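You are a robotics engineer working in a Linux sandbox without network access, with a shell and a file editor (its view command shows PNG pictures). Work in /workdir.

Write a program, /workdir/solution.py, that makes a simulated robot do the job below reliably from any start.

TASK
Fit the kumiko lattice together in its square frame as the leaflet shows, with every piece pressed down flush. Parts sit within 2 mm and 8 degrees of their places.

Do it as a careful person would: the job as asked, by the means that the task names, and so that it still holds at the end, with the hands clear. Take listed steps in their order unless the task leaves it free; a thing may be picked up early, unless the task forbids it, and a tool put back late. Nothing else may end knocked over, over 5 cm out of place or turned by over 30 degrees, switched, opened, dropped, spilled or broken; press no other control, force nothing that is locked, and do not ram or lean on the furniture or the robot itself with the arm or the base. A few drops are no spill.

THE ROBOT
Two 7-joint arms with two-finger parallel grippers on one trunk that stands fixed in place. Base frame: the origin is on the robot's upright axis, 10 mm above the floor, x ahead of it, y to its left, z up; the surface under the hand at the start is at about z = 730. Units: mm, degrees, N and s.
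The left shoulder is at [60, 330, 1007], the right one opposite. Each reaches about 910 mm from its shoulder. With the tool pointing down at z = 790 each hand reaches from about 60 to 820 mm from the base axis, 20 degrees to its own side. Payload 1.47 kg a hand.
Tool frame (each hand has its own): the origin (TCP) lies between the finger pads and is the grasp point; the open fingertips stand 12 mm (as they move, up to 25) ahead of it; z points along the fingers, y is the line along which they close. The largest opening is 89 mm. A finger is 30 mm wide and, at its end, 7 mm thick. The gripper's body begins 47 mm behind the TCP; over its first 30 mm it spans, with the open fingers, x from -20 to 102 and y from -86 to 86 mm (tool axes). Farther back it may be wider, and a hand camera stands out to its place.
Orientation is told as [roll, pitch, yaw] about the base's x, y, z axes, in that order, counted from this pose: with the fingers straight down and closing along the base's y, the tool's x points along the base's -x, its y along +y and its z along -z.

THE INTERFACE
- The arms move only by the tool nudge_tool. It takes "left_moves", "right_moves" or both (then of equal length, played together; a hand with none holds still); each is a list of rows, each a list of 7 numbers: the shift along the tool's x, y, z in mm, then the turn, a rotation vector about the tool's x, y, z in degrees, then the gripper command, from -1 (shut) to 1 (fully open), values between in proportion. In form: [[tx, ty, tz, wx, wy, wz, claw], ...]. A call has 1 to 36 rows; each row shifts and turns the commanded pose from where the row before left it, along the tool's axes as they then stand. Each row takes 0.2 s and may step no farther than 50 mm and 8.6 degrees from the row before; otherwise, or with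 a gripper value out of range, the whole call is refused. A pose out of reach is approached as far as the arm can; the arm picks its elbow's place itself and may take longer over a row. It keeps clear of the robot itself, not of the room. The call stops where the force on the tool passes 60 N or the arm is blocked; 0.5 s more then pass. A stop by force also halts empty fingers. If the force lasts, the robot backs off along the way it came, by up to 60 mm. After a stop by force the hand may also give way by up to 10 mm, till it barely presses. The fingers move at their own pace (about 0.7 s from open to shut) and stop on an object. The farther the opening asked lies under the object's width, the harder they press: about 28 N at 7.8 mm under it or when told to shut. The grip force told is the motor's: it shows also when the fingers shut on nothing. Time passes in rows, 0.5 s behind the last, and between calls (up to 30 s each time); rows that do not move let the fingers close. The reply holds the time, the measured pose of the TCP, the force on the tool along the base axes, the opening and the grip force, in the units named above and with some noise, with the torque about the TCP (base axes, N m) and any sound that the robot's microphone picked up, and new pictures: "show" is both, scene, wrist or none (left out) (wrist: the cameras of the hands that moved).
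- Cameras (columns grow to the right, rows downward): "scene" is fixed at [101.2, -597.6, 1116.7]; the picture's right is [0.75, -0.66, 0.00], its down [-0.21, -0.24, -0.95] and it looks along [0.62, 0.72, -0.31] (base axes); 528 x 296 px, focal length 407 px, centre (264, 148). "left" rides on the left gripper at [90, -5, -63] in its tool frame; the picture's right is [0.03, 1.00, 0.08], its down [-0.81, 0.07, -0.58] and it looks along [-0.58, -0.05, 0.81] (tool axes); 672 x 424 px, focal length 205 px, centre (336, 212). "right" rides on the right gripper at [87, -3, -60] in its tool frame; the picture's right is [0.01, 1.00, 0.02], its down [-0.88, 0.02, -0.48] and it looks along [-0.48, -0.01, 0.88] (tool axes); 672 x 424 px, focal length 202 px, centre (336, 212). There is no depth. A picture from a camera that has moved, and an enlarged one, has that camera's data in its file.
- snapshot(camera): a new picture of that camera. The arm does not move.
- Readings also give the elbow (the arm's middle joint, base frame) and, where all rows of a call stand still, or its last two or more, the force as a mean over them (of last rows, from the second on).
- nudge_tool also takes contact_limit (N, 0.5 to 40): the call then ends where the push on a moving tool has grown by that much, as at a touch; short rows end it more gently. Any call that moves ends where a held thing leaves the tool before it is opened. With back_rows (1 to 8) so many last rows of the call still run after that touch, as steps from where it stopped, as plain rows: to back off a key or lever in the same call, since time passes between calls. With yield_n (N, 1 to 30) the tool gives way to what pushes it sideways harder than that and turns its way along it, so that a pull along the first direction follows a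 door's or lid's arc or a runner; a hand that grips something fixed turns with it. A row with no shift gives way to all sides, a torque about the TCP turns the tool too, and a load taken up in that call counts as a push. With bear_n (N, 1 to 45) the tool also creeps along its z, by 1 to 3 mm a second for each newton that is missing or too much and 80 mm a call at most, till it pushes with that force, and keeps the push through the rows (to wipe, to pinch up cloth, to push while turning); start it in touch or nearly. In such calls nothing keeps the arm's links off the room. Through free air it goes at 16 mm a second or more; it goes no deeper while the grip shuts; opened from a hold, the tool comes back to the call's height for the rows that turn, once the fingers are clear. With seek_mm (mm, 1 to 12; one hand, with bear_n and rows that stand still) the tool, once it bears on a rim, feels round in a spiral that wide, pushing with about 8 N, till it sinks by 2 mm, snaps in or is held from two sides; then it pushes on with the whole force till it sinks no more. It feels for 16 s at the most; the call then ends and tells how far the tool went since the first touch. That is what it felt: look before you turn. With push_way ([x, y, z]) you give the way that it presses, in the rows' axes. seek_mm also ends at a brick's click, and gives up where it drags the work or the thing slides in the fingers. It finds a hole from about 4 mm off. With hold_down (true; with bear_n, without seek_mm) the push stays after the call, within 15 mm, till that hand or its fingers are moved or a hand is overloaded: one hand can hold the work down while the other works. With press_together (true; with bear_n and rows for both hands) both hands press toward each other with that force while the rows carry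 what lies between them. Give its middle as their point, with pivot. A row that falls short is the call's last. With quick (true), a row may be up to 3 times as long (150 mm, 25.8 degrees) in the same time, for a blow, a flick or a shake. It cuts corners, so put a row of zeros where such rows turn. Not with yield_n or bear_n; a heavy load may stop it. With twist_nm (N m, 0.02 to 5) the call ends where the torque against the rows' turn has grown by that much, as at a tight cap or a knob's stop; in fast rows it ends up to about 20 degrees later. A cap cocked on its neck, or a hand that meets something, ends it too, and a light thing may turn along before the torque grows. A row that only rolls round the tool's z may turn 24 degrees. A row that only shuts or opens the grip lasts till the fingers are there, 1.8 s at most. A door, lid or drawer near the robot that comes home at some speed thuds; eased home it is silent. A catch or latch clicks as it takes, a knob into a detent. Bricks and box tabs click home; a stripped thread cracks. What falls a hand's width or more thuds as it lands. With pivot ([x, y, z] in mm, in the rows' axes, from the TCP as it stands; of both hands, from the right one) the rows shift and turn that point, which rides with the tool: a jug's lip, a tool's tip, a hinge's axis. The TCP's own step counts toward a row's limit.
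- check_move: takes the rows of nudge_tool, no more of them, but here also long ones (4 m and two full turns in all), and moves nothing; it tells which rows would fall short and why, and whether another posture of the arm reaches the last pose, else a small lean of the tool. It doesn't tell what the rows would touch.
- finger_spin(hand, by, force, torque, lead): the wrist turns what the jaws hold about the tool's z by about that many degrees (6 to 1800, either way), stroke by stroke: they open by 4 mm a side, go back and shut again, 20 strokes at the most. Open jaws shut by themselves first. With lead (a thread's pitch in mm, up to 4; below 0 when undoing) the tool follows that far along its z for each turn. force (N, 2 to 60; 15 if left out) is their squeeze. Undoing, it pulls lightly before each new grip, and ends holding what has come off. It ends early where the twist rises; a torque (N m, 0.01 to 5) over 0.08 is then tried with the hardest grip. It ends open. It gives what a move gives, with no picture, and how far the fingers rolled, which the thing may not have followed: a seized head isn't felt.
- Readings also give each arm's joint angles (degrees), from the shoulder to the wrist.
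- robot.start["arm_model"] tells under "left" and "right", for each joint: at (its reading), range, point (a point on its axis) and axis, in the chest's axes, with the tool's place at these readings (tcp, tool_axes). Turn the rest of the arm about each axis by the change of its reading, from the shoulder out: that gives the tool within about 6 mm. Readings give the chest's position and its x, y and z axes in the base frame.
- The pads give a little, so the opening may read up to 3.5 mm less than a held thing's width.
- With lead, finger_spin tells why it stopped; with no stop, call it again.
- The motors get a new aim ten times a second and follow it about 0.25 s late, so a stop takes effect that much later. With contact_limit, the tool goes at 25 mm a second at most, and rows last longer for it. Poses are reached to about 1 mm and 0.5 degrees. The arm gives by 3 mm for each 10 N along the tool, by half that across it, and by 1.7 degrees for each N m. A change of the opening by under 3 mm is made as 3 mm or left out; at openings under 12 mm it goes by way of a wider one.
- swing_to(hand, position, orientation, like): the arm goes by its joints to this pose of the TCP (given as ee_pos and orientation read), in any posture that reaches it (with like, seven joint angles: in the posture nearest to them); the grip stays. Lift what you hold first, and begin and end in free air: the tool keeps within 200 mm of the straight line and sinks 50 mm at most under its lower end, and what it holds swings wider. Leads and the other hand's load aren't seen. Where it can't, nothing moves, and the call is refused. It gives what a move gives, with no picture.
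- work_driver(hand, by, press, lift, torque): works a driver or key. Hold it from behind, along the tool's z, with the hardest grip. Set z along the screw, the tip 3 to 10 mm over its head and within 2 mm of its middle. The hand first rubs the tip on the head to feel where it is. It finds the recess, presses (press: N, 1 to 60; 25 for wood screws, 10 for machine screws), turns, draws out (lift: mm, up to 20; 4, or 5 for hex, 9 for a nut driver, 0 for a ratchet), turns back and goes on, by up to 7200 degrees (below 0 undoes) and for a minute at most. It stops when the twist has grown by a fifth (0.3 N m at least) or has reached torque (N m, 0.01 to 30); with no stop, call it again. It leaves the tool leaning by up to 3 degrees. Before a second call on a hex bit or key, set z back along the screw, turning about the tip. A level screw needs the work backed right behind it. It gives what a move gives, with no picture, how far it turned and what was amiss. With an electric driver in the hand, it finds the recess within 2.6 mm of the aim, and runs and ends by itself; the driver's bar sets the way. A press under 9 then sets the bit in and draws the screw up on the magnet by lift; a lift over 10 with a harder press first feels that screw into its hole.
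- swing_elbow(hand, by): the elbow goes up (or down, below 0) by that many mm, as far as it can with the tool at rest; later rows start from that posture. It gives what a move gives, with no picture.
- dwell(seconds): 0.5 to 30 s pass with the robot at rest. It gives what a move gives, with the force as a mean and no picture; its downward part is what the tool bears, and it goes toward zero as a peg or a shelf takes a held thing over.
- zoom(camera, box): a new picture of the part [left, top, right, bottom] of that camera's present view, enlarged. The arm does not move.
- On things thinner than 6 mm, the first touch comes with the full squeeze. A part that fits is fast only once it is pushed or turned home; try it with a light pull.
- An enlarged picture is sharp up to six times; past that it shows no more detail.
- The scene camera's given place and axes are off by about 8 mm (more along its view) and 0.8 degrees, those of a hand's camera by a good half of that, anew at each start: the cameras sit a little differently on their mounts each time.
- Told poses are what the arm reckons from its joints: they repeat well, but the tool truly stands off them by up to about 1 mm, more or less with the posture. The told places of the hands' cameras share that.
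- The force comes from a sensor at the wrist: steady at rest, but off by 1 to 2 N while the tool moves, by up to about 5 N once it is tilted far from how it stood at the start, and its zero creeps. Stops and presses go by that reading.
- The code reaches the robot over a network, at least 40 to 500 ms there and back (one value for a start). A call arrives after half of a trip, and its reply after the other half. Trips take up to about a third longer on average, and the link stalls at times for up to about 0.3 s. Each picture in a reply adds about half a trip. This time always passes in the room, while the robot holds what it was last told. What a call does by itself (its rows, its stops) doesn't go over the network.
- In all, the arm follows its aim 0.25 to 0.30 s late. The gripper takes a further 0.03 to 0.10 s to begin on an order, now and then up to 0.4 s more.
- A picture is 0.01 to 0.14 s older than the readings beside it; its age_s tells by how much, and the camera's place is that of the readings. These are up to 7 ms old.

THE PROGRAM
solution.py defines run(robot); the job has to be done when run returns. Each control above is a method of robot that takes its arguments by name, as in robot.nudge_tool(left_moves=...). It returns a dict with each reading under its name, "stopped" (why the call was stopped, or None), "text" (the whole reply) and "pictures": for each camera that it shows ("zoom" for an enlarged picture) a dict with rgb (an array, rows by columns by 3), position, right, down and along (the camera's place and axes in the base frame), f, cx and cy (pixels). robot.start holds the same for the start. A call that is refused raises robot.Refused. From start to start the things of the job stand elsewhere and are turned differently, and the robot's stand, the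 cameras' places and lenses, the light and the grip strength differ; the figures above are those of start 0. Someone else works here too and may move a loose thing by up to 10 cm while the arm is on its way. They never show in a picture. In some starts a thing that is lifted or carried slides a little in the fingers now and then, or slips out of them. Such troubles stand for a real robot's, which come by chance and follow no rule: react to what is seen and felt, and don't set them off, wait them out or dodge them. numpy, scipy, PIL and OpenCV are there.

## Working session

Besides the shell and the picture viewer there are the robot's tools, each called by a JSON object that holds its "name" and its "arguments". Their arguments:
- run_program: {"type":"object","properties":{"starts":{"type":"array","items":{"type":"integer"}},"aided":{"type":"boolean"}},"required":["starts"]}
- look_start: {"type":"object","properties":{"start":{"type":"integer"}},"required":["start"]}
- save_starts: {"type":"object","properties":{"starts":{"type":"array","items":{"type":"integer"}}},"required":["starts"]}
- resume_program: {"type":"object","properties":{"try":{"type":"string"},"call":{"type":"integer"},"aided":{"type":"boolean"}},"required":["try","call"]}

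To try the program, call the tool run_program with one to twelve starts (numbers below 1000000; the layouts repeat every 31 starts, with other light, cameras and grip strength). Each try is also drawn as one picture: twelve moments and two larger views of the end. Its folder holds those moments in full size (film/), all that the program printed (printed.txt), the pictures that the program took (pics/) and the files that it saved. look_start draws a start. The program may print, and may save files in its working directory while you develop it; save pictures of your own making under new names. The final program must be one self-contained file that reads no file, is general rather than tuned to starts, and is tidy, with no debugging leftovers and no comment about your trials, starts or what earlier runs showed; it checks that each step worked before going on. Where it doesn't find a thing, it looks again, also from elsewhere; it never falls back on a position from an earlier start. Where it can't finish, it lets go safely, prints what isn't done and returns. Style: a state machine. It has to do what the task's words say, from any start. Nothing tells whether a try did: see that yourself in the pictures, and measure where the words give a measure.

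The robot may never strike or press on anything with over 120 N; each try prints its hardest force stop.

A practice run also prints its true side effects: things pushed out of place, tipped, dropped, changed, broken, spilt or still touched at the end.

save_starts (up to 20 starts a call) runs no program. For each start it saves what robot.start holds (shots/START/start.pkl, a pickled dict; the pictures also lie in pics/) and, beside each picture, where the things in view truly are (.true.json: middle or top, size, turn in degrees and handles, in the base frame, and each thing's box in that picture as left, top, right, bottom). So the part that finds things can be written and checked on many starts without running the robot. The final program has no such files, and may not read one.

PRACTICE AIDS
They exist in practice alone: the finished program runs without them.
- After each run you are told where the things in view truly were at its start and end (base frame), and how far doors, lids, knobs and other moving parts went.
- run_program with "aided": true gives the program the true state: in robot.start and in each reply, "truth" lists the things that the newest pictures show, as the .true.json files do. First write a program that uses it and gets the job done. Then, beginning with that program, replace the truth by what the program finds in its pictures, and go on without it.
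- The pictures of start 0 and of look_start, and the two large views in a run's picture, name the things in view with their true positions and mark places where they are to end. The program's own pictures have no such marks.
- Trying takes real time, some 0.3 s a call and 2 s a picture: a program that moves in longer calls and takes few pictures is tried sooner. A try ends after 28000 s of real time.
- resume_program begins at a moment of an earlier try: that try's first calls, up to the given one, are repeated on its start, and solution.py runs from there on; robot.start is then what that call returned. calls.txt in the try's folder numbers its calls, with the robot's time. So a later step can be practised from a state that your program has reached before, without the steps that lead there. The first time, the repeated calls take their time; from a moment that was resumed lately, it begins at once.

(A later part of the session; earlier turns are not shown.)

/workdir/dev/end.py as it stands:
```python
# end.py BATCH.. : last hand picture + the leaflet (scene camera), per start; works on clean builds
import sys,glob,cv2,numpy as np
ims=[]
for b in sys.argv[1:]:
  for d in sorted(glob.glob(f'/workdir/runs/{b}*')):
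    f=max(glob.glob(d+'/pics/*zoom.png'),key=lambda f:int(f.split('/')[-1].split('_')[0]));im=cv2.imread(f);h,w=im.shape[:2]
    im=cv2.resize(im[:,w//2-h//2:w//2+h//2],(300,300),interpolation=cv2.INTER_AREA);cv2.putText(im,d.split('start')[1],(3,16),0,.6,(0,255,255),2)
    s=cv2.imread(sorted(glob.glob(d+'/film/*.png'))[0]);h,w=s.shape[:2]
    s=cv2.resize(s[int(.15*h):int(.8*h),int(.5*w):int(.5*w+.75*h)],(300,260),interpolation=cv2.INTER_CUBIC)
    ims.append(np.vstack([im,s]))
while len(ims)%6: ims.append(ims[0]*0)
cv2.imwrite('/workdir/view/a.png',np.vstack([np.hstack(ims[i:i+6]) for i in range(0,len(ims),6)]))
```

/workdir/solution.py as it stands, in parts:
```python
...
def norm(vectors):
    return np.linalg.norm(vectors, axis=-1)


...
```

```bash
cd /workdir/dev && python3 end.py 052 && ls -la /workdir/view/a.png; cd /workdir; ls runs/052_start403 runs/052_start403/film
```

```text
-rw-r--r-- 1 agent agent 2700030 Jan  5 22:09 /workdir/view/a.png
runs/052_start403:
calls.txt
film
film.png
pics
printed.txt
solution.py

runs/052_start403/film:
00_0s.png
01_41s.png
02_84s.png
03_109s.png
04_193s.png
05_269s.png
06_371s.png
07_514s.png
08_708s.png
09_828s.png
10_970s.png
11_1079s.png
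```

View /workdir/runs/052_start403/film.png

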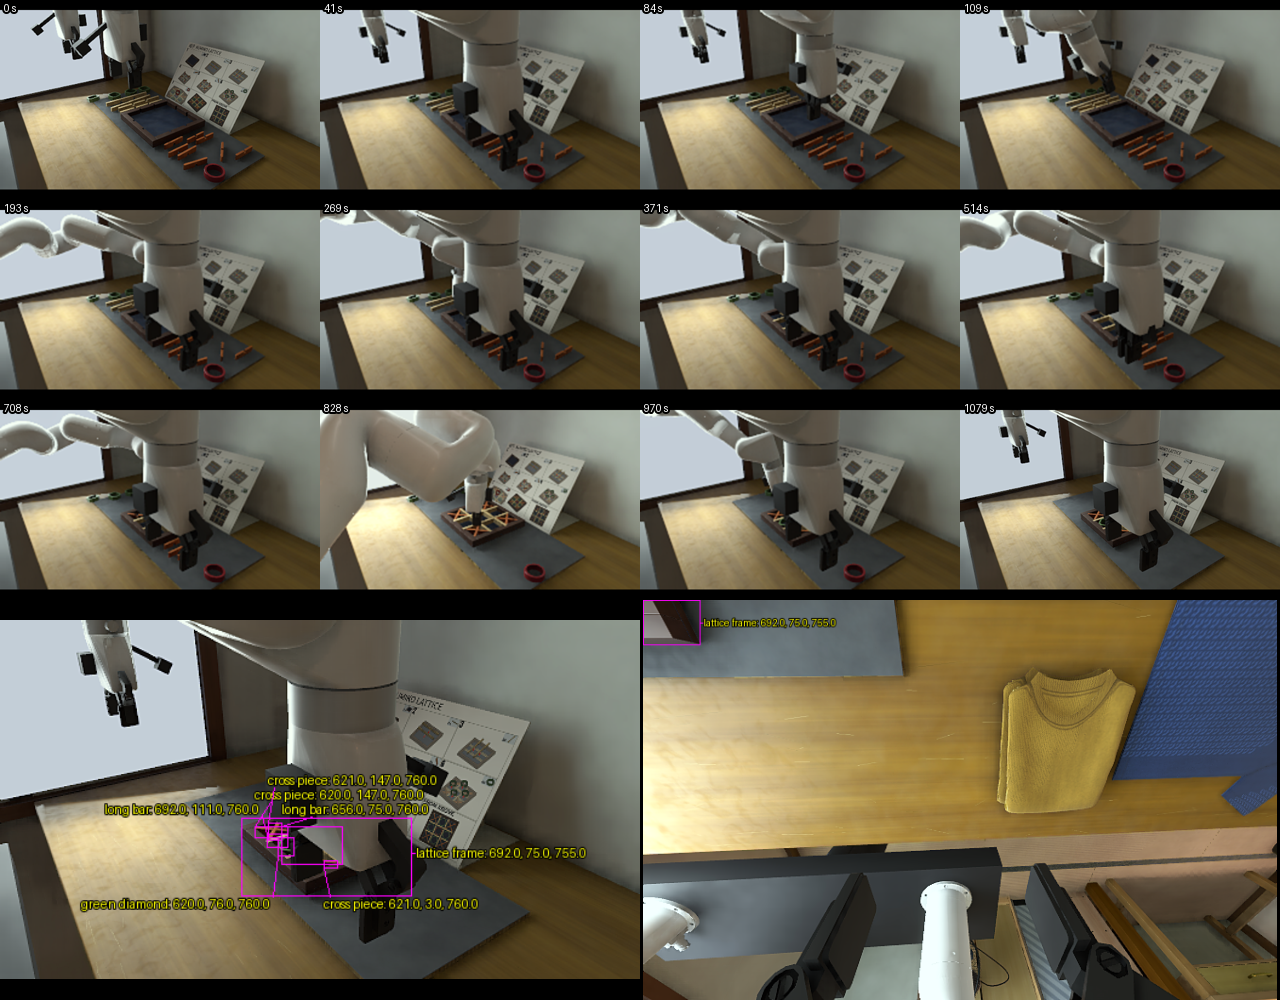

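View /workdir/view/a.png

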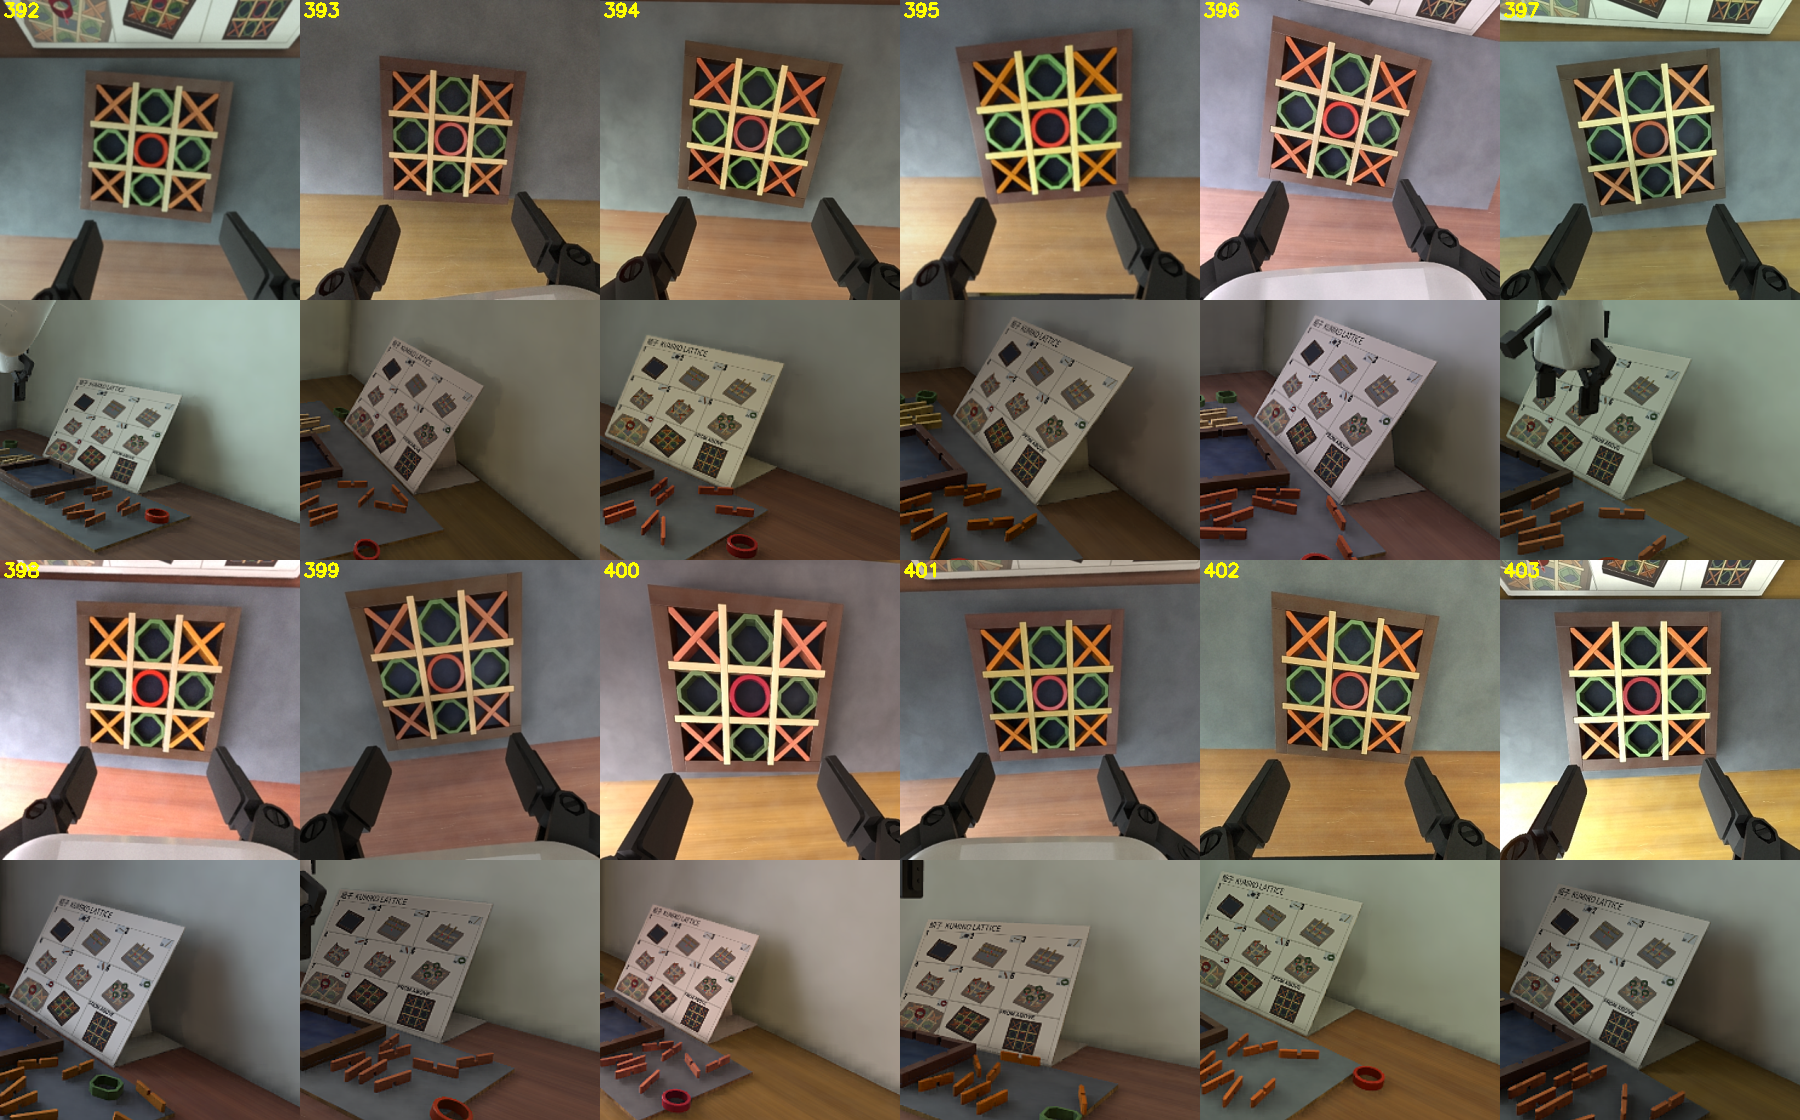

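```bash
cd /workdir && cat > /tmp/m052.py <<'E'
import numpy as np
D={392:"700 -47 766 -100;732 -53 772 80;667 -41 772 -100;705 -15 772 170;694 -79 772 170;753 -122 772 126;774 6 772 -144;647 29 772 125;625 -100 772 35;774 6 772 125;647 28 772 -145;625 -100 772 -55;752 -121 772 -146;636 -36 772 80;710 17 772 170;764 -58 772 -100",
393:"624 33 753 82;655 29 758 -98;593 38 758 -98;629 64 758 -8;620 3 758 -8;695 86 758 37;572 104 758 -53;554 -19 758 -143;677 -37 758 -54;554 -19 758 -53;694 86 758 127;572 104 758 -144;676 -37 758 -143;686 24 758 81;563 43 758 -8;633 95 758 82",
394:"688 13 767 -99;657 18 772 81;719 8 772 -99;683 -18 772 -9;693 44 772 171;740 -59 772 -55;637 86 772 -55;760 65 772 -144;616 -38 772 36;740 -59 772 36;760 65 772 -55;616 -38 772 -54;637 85 772 36;750 3 772 81;626 23 772 -100;698 75 772 -99",
395:"640 -4 759 92;604 -5 765 -88;676 -3 765 92;639 31 765 2;641 -40 765 2;566 65 765 -43;571 -78 765 47;709 68 765 -134;713 -74 765 -43;571 -78 765 -44;709 69 765 -43;713 -74 765 -133;566 65 765 47;711 -2 765 -178;568 -6 765 92;637 67 765 -178",
396:"669 -170 766 -101;634 -163 772 79;704 -177 772 79;676 -135 772 -11;662 -204 772 169;724 -253 772 -56;751 -115 772 -146;614 -87 772 124;587 -225 772 34;586 -225 772 -56;751 -115 772 -56;724 -253 772 33;614 -87 772 -146;738 -183 772 -101;600 -156 772 169;682 -100 772 78",
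397:"644 -1 768 -81;678 5 773 -81;610 -6 773 -81;650 -34 773 -171;639 33 773 9;588 -78 773 54;700 77 773 54;721 -57 773 -37;566 55 773 144;587 -78 773 -36;700 77 773 -36;721 -57 773 55;566 55 773 54;711 10 773 -81;577 -11 773 9;633 67 773 9",
398:"688 51 764 -95;654 54 770 85;722 48 770 85;691 85 770 -5;685 17 770 -5;749 -23 770 130;625 124 770 -50;615 -11 770 41;761 112 770 40;761 112 770 131;625 124 770 40;615 -11 770 129;749 -23 770 40;620 56 770 175;755 45 770 175;693 118 770 175",
399:"691 -70 772 -88;725 -70 777 92;657 -72 777 -88;690 -37 777 2;692 -104 777 2;760 -135 777 137;622 -6 777 -43;755 -1 777 47;626 -139 777 -134;755 -1 777 -44;622 -6 777 46;626 -139 777 -43;760 -135 777 -134;758 -68 777 2;623 -73 777 2;689 -3 777 -178",
400:"687 6 760 -97;652 11 766 83;722 2 766 -97;691 41 766 -7;682 -28 766 -7;626 84 766 -52;609 -54 766 38;747 -72 766 -53;765 67 766 38;765 67 766 -52;626 84 766 37;609 -54 766 128;747 -72 766 -141;617 15 766 -7;756 -2 766 -7;696 76 766 83",
401:"695 73 757 -85;728 76 763 -85;662 71 763 95;692 107 763 -175;698 40 763 -175;766 12 763 -40;623 134 763 -41;634 2 763 49;755 145 763 50;755 145 763 139;623 134 763 -130;634 2 763 -40;766 12 763 -130;689 139 763 -175;761 79 763 95;628 68 763 -85",
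402:"581 -24 771 173;614 -28 776 -97;548 -21 776 -97;577 -57 776 173;585 9 776 173;509 -82 776 39;523 48 776 129;654 34 776 -141;639 -97 776 128;523 48 776 38;509 -82 776 -52;639 -97 776 39;654 34 776 -52;646 -32 776 83;515 -17 776 173;588 41 776 174",
403:"692 75 755 -90;728 75 760 -90;656 75 760 -90;692 111 760 0;692 39 760 0;620 3 760 45;620 147 760 135;763 3 760 -46;764 147 760 45;621 3 760 135;763 3 760 46;621 147 760 45;764 146 760 135;764 75 760 -90;620 76 760 -90;692 4 760 -90"}
for s,t in D.items():
    a=np.array([[float(v) for v in r.split()] for r in t.split(';')]); f=a[0]; p=a[1:]
    c,n=np.cos(np.radians(f[3])),np.sin(np.radians(f[3]))
    q=(p[:,:2]-f[:2])@np.array([[c,-n],[n,c]])
    pitch=np.linalg.norm(q[:4],axis=1).mean(); g=np.round(q/pitch); pitch=(q*g).sum()/(g*g).sum()
    e=np.linalg.norm(q-g*pitch,axis=1); ang=(p[:,3]-f[3]-np.r_[[0]*4,[45]*8,[0]*3]+45)%90-45
    print(s,'max xy %.1f mm, max turn %.0f deg, z spread %.0f'%(e.max(),abs(ang).max(),np.ptp(p[:,2])))
E
python3 /tmp/m052.py; md5sum solution.py runs/052_start400/solution.py; head -3 runs/052_start400/calls.txt
```

```text
392 max xy 1.3 mm, max turn 1 deg, z spread 0
393 max xy 1.4 mm, max turn 1 deg, z spread 0
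394 max xy 1.7 mm, max turn 1 deg, z spread 0
395 max xy 1.8 mm, max turn 1 deg, z spread 0
396 max xy 1.1 mm, max turn 1 deg, z spread 0
397 max xy 1.1 mm, max turn 1 deg, z spread 0
398 max xy 1.5 mm, max turn 1 deg, z spread 0
399 max xy 1.3 mm, max turn 1 deg, z spread 0
400 max xy 1.0 mm, max turn 1 deg, z spread 0
401 max xy 1.2 mm, max turn 1 deg, z spread 0
402 max xy 1.5 mm, max turn 1 deg, z spread 0
403 max xy 1.0 mm, max turn 1 deg, z spread 0
7cb4c2bedde61041f4a355663ab40e2b  solution.py
7cb4c2bedde61041f4a355663ab40e2b  runs/052_start400/solution.py
1 3.6 s swing_to
2 6.9 s swing_to
3 10.2 s nudge_tool
```

View /workdir/runs/052_start400/film.png

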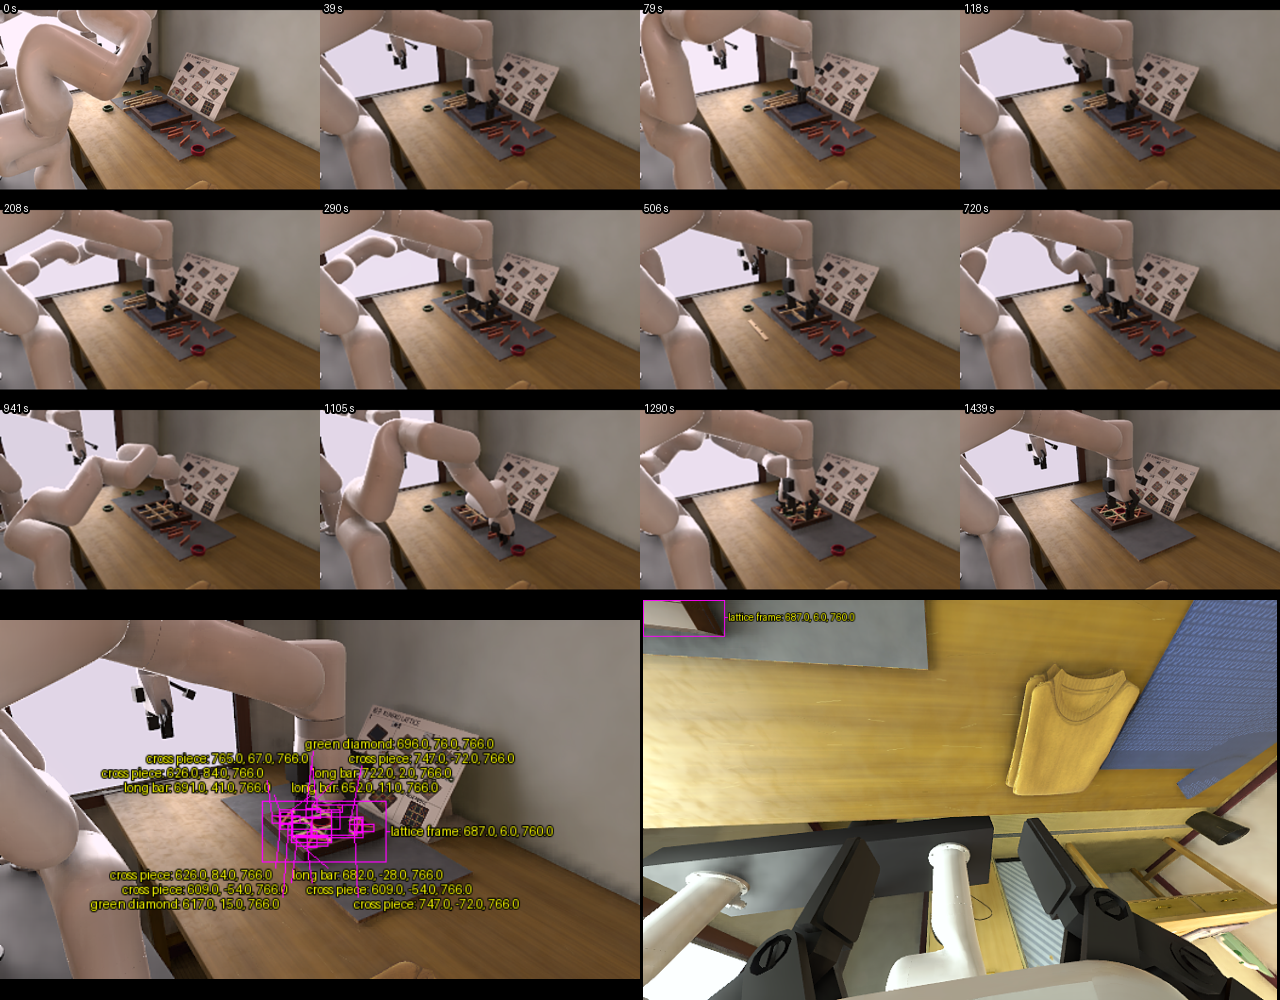

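```bash
cd /workdir && grep -n -E "^(import|from) " solution.py; grep -n "print(" solution.py; grep -n -i -E "\b(trial|earlier run|layout [0-9]|run [0-9]|todo|fixme|xxx|pickle|np\.load|imread|np\.save)\b" solution.py; sed -n 1,25p solution.py; tail -60 solution.py
```

```text
7:import contextlib
8:import functools
9:import itertools
10:from collections import Counter, namedtuple
12:import cv2
13:import numpy as np
14:from scipy.optimize import least_squares
15:from scipy.spatial.transform import Rotation
1396:                print(f"Setback in {state.__name__}: {trouble}")
1402:            print(f"Not done: {', '.join(place.name for place in self.todo)}.")
1404:            print("The lattice is complete.")
1384:        self.todo, self.done = leaflet_places(USUAL_UNIT), []
1401:        if self.todo:
1402:            print(f"Not done: {', '.join(place.name for place in self.todo)}.")
1438:        return [place for place in self.todo if place.step == self.todo[0].step]
1444:        return alike(self.loose) > alike(self.todo)
1482:        self.kit, self.todo = Kit(unit), leaflet_places(unit)
1595:        if not self.todo:
1811:        self.todo.remove(self.place)
1837:        self.todo = [place for place, share in zip(self.done, shares) if share < 0.25]
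1838:        self.todo.sort(key=lambda place: place.step)
1839:        self.done = [place for place in self.done if place not in self.todo]
1840:        return self.survey if self.todo and self.reviews < 3 else self.finish
"""Fit the kumiko lattice together in its frame.

The hand cameras are calibrated on the empty frame and the loose pieces are
surveyed. Each piece is then fetched, lined up over its place by eye, let in by
touch and pressed flush, in the leaflet's order. Job is the state machine.
"""
import contextlib
import functools
import itertools
from collections import Counter, namedtuple

import cv2
import numpy as np
from scipy.optimize import least_squares
from scipy.spatial.transform import Rotation

# The kit's proportions, in kit units. The size of a unit is measured on the frame.
FRAME_OUT, FRAME_IN, FRAME_SIDE, FRAME_HEIGHT = 103.0, 86.16, 22.5, 26.0
PITCH, SLOT_WIDTH, SLOT_END, HEIGHT = 60.0, 8.75, 92.5, 16.0
BAR_LENGTH, BAR_WIDTH, BAR_NOTCH = 183.76, 8.04, 8.65
CROSS_LENGTH, CROSS_WIDTH, CROSS_NOTCH = 71.83, 6.1, 6.9
DIAMOND_OUT, DIAMOND_IN = (25.6, 7.15), (21.25, 5.32)
RING_OUT, RING_IN = 25.4, 20.0
USUAL_UNIT = 1.11

            if proud > FLUSH:
                piece.pose = piece.pose.shifted(UP * max(proud, 5))
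                self.loose.append(piece)
                return self.choose
        return self.inspect

    def inspect(self):
        """See that the piece sits in its place."""
        arm, piece = self.arm, self.seated(self.place)
        arm.asked_opening = FULL_OPENING
        arm.travel(arm.drawn_in(hand_pose(piece.pose.t + UP * 60, arm.pose.yaw(), 15) @ shift(-35)), arm.pose.t[2])
        view = self.look_at(piece)
        self.fit_lattice([view], [piece], self.frame.pose)
        piece, swing = self.seated(self.place), np.degrees(1.5 / piece.shape.high[0])
        rating = fit_piece([view], piece, self.lattice(), (0.5, 0.5, 2, 1, swing, swing / 2), 0.15)
        if rating < SEEN or norm(piece.pose.t - self.seated(self.place).pose.t) > 4:
            raise Trouble(f"the {self.place.name} is not in its place")
        self.todo.remove(self.place)
        self.done.append(self.place)
        self.tries, self.failed, self.setbacks = Counter(), [], 0
        return self.choose

    # -- states: setbacks and the end

    def recover(self):
        """Draw the hands out of the work and bring the arms back into their usual posture."""
        self.tries, self.surveyed = Counter(), False
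        self.failed.append(self.arm.pose)
        for arm in (self.arm, self.other(self.arm)):
            if arm.pose.t[2] < USUAL_TOP + 150 and arm.touch(arm.pose.shifted(UP * 30), 8.0, 3.0) and arm.load_width:
                arm.let_go()
            with contextlib.suppress(Trouble):
                arm.park()
            arm.straighten()
        return self.choose if self.mat else self.calibrate

    def review(self):
        """See that every piece is still in its place."""
        self.reviews += 1
        self.bring(self.arm, self.arm.drawn_in(hand_pose(self.frame.pose.t + (-60, 0, 150), 0, 20), 20))
        view = self.look_at(self.frame)
        self.fit_lattice([view], [], self.frame.pose)
        shares = [colour_share([view], piece, [self.frame]) for piece in map(self.seated, self.done)]
        self.todo = [place for place, share in zip(self.done, shares) if share < 0.25]
        self.todo.sort(key=lambda place: place.step)
        self.done = [place for place in self.done if place not in self.todo]
        return self.survey if self.todo and self.reviews < 3 else self.finish

    def finish(self):
        """Lay down anything that is still held, and take the hands away."""
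        for arm in (self.arm, self.other(self.arm)):
            if arm.load_width:
                arm.touch(arm.pose.shifted(UP * (self.mat.level - arm.pose.t[2])), step=4.0)
                arm.let_go()
                arm.rise(20)
            arm.park()


def run(robot):
    Job(robot).run()
```

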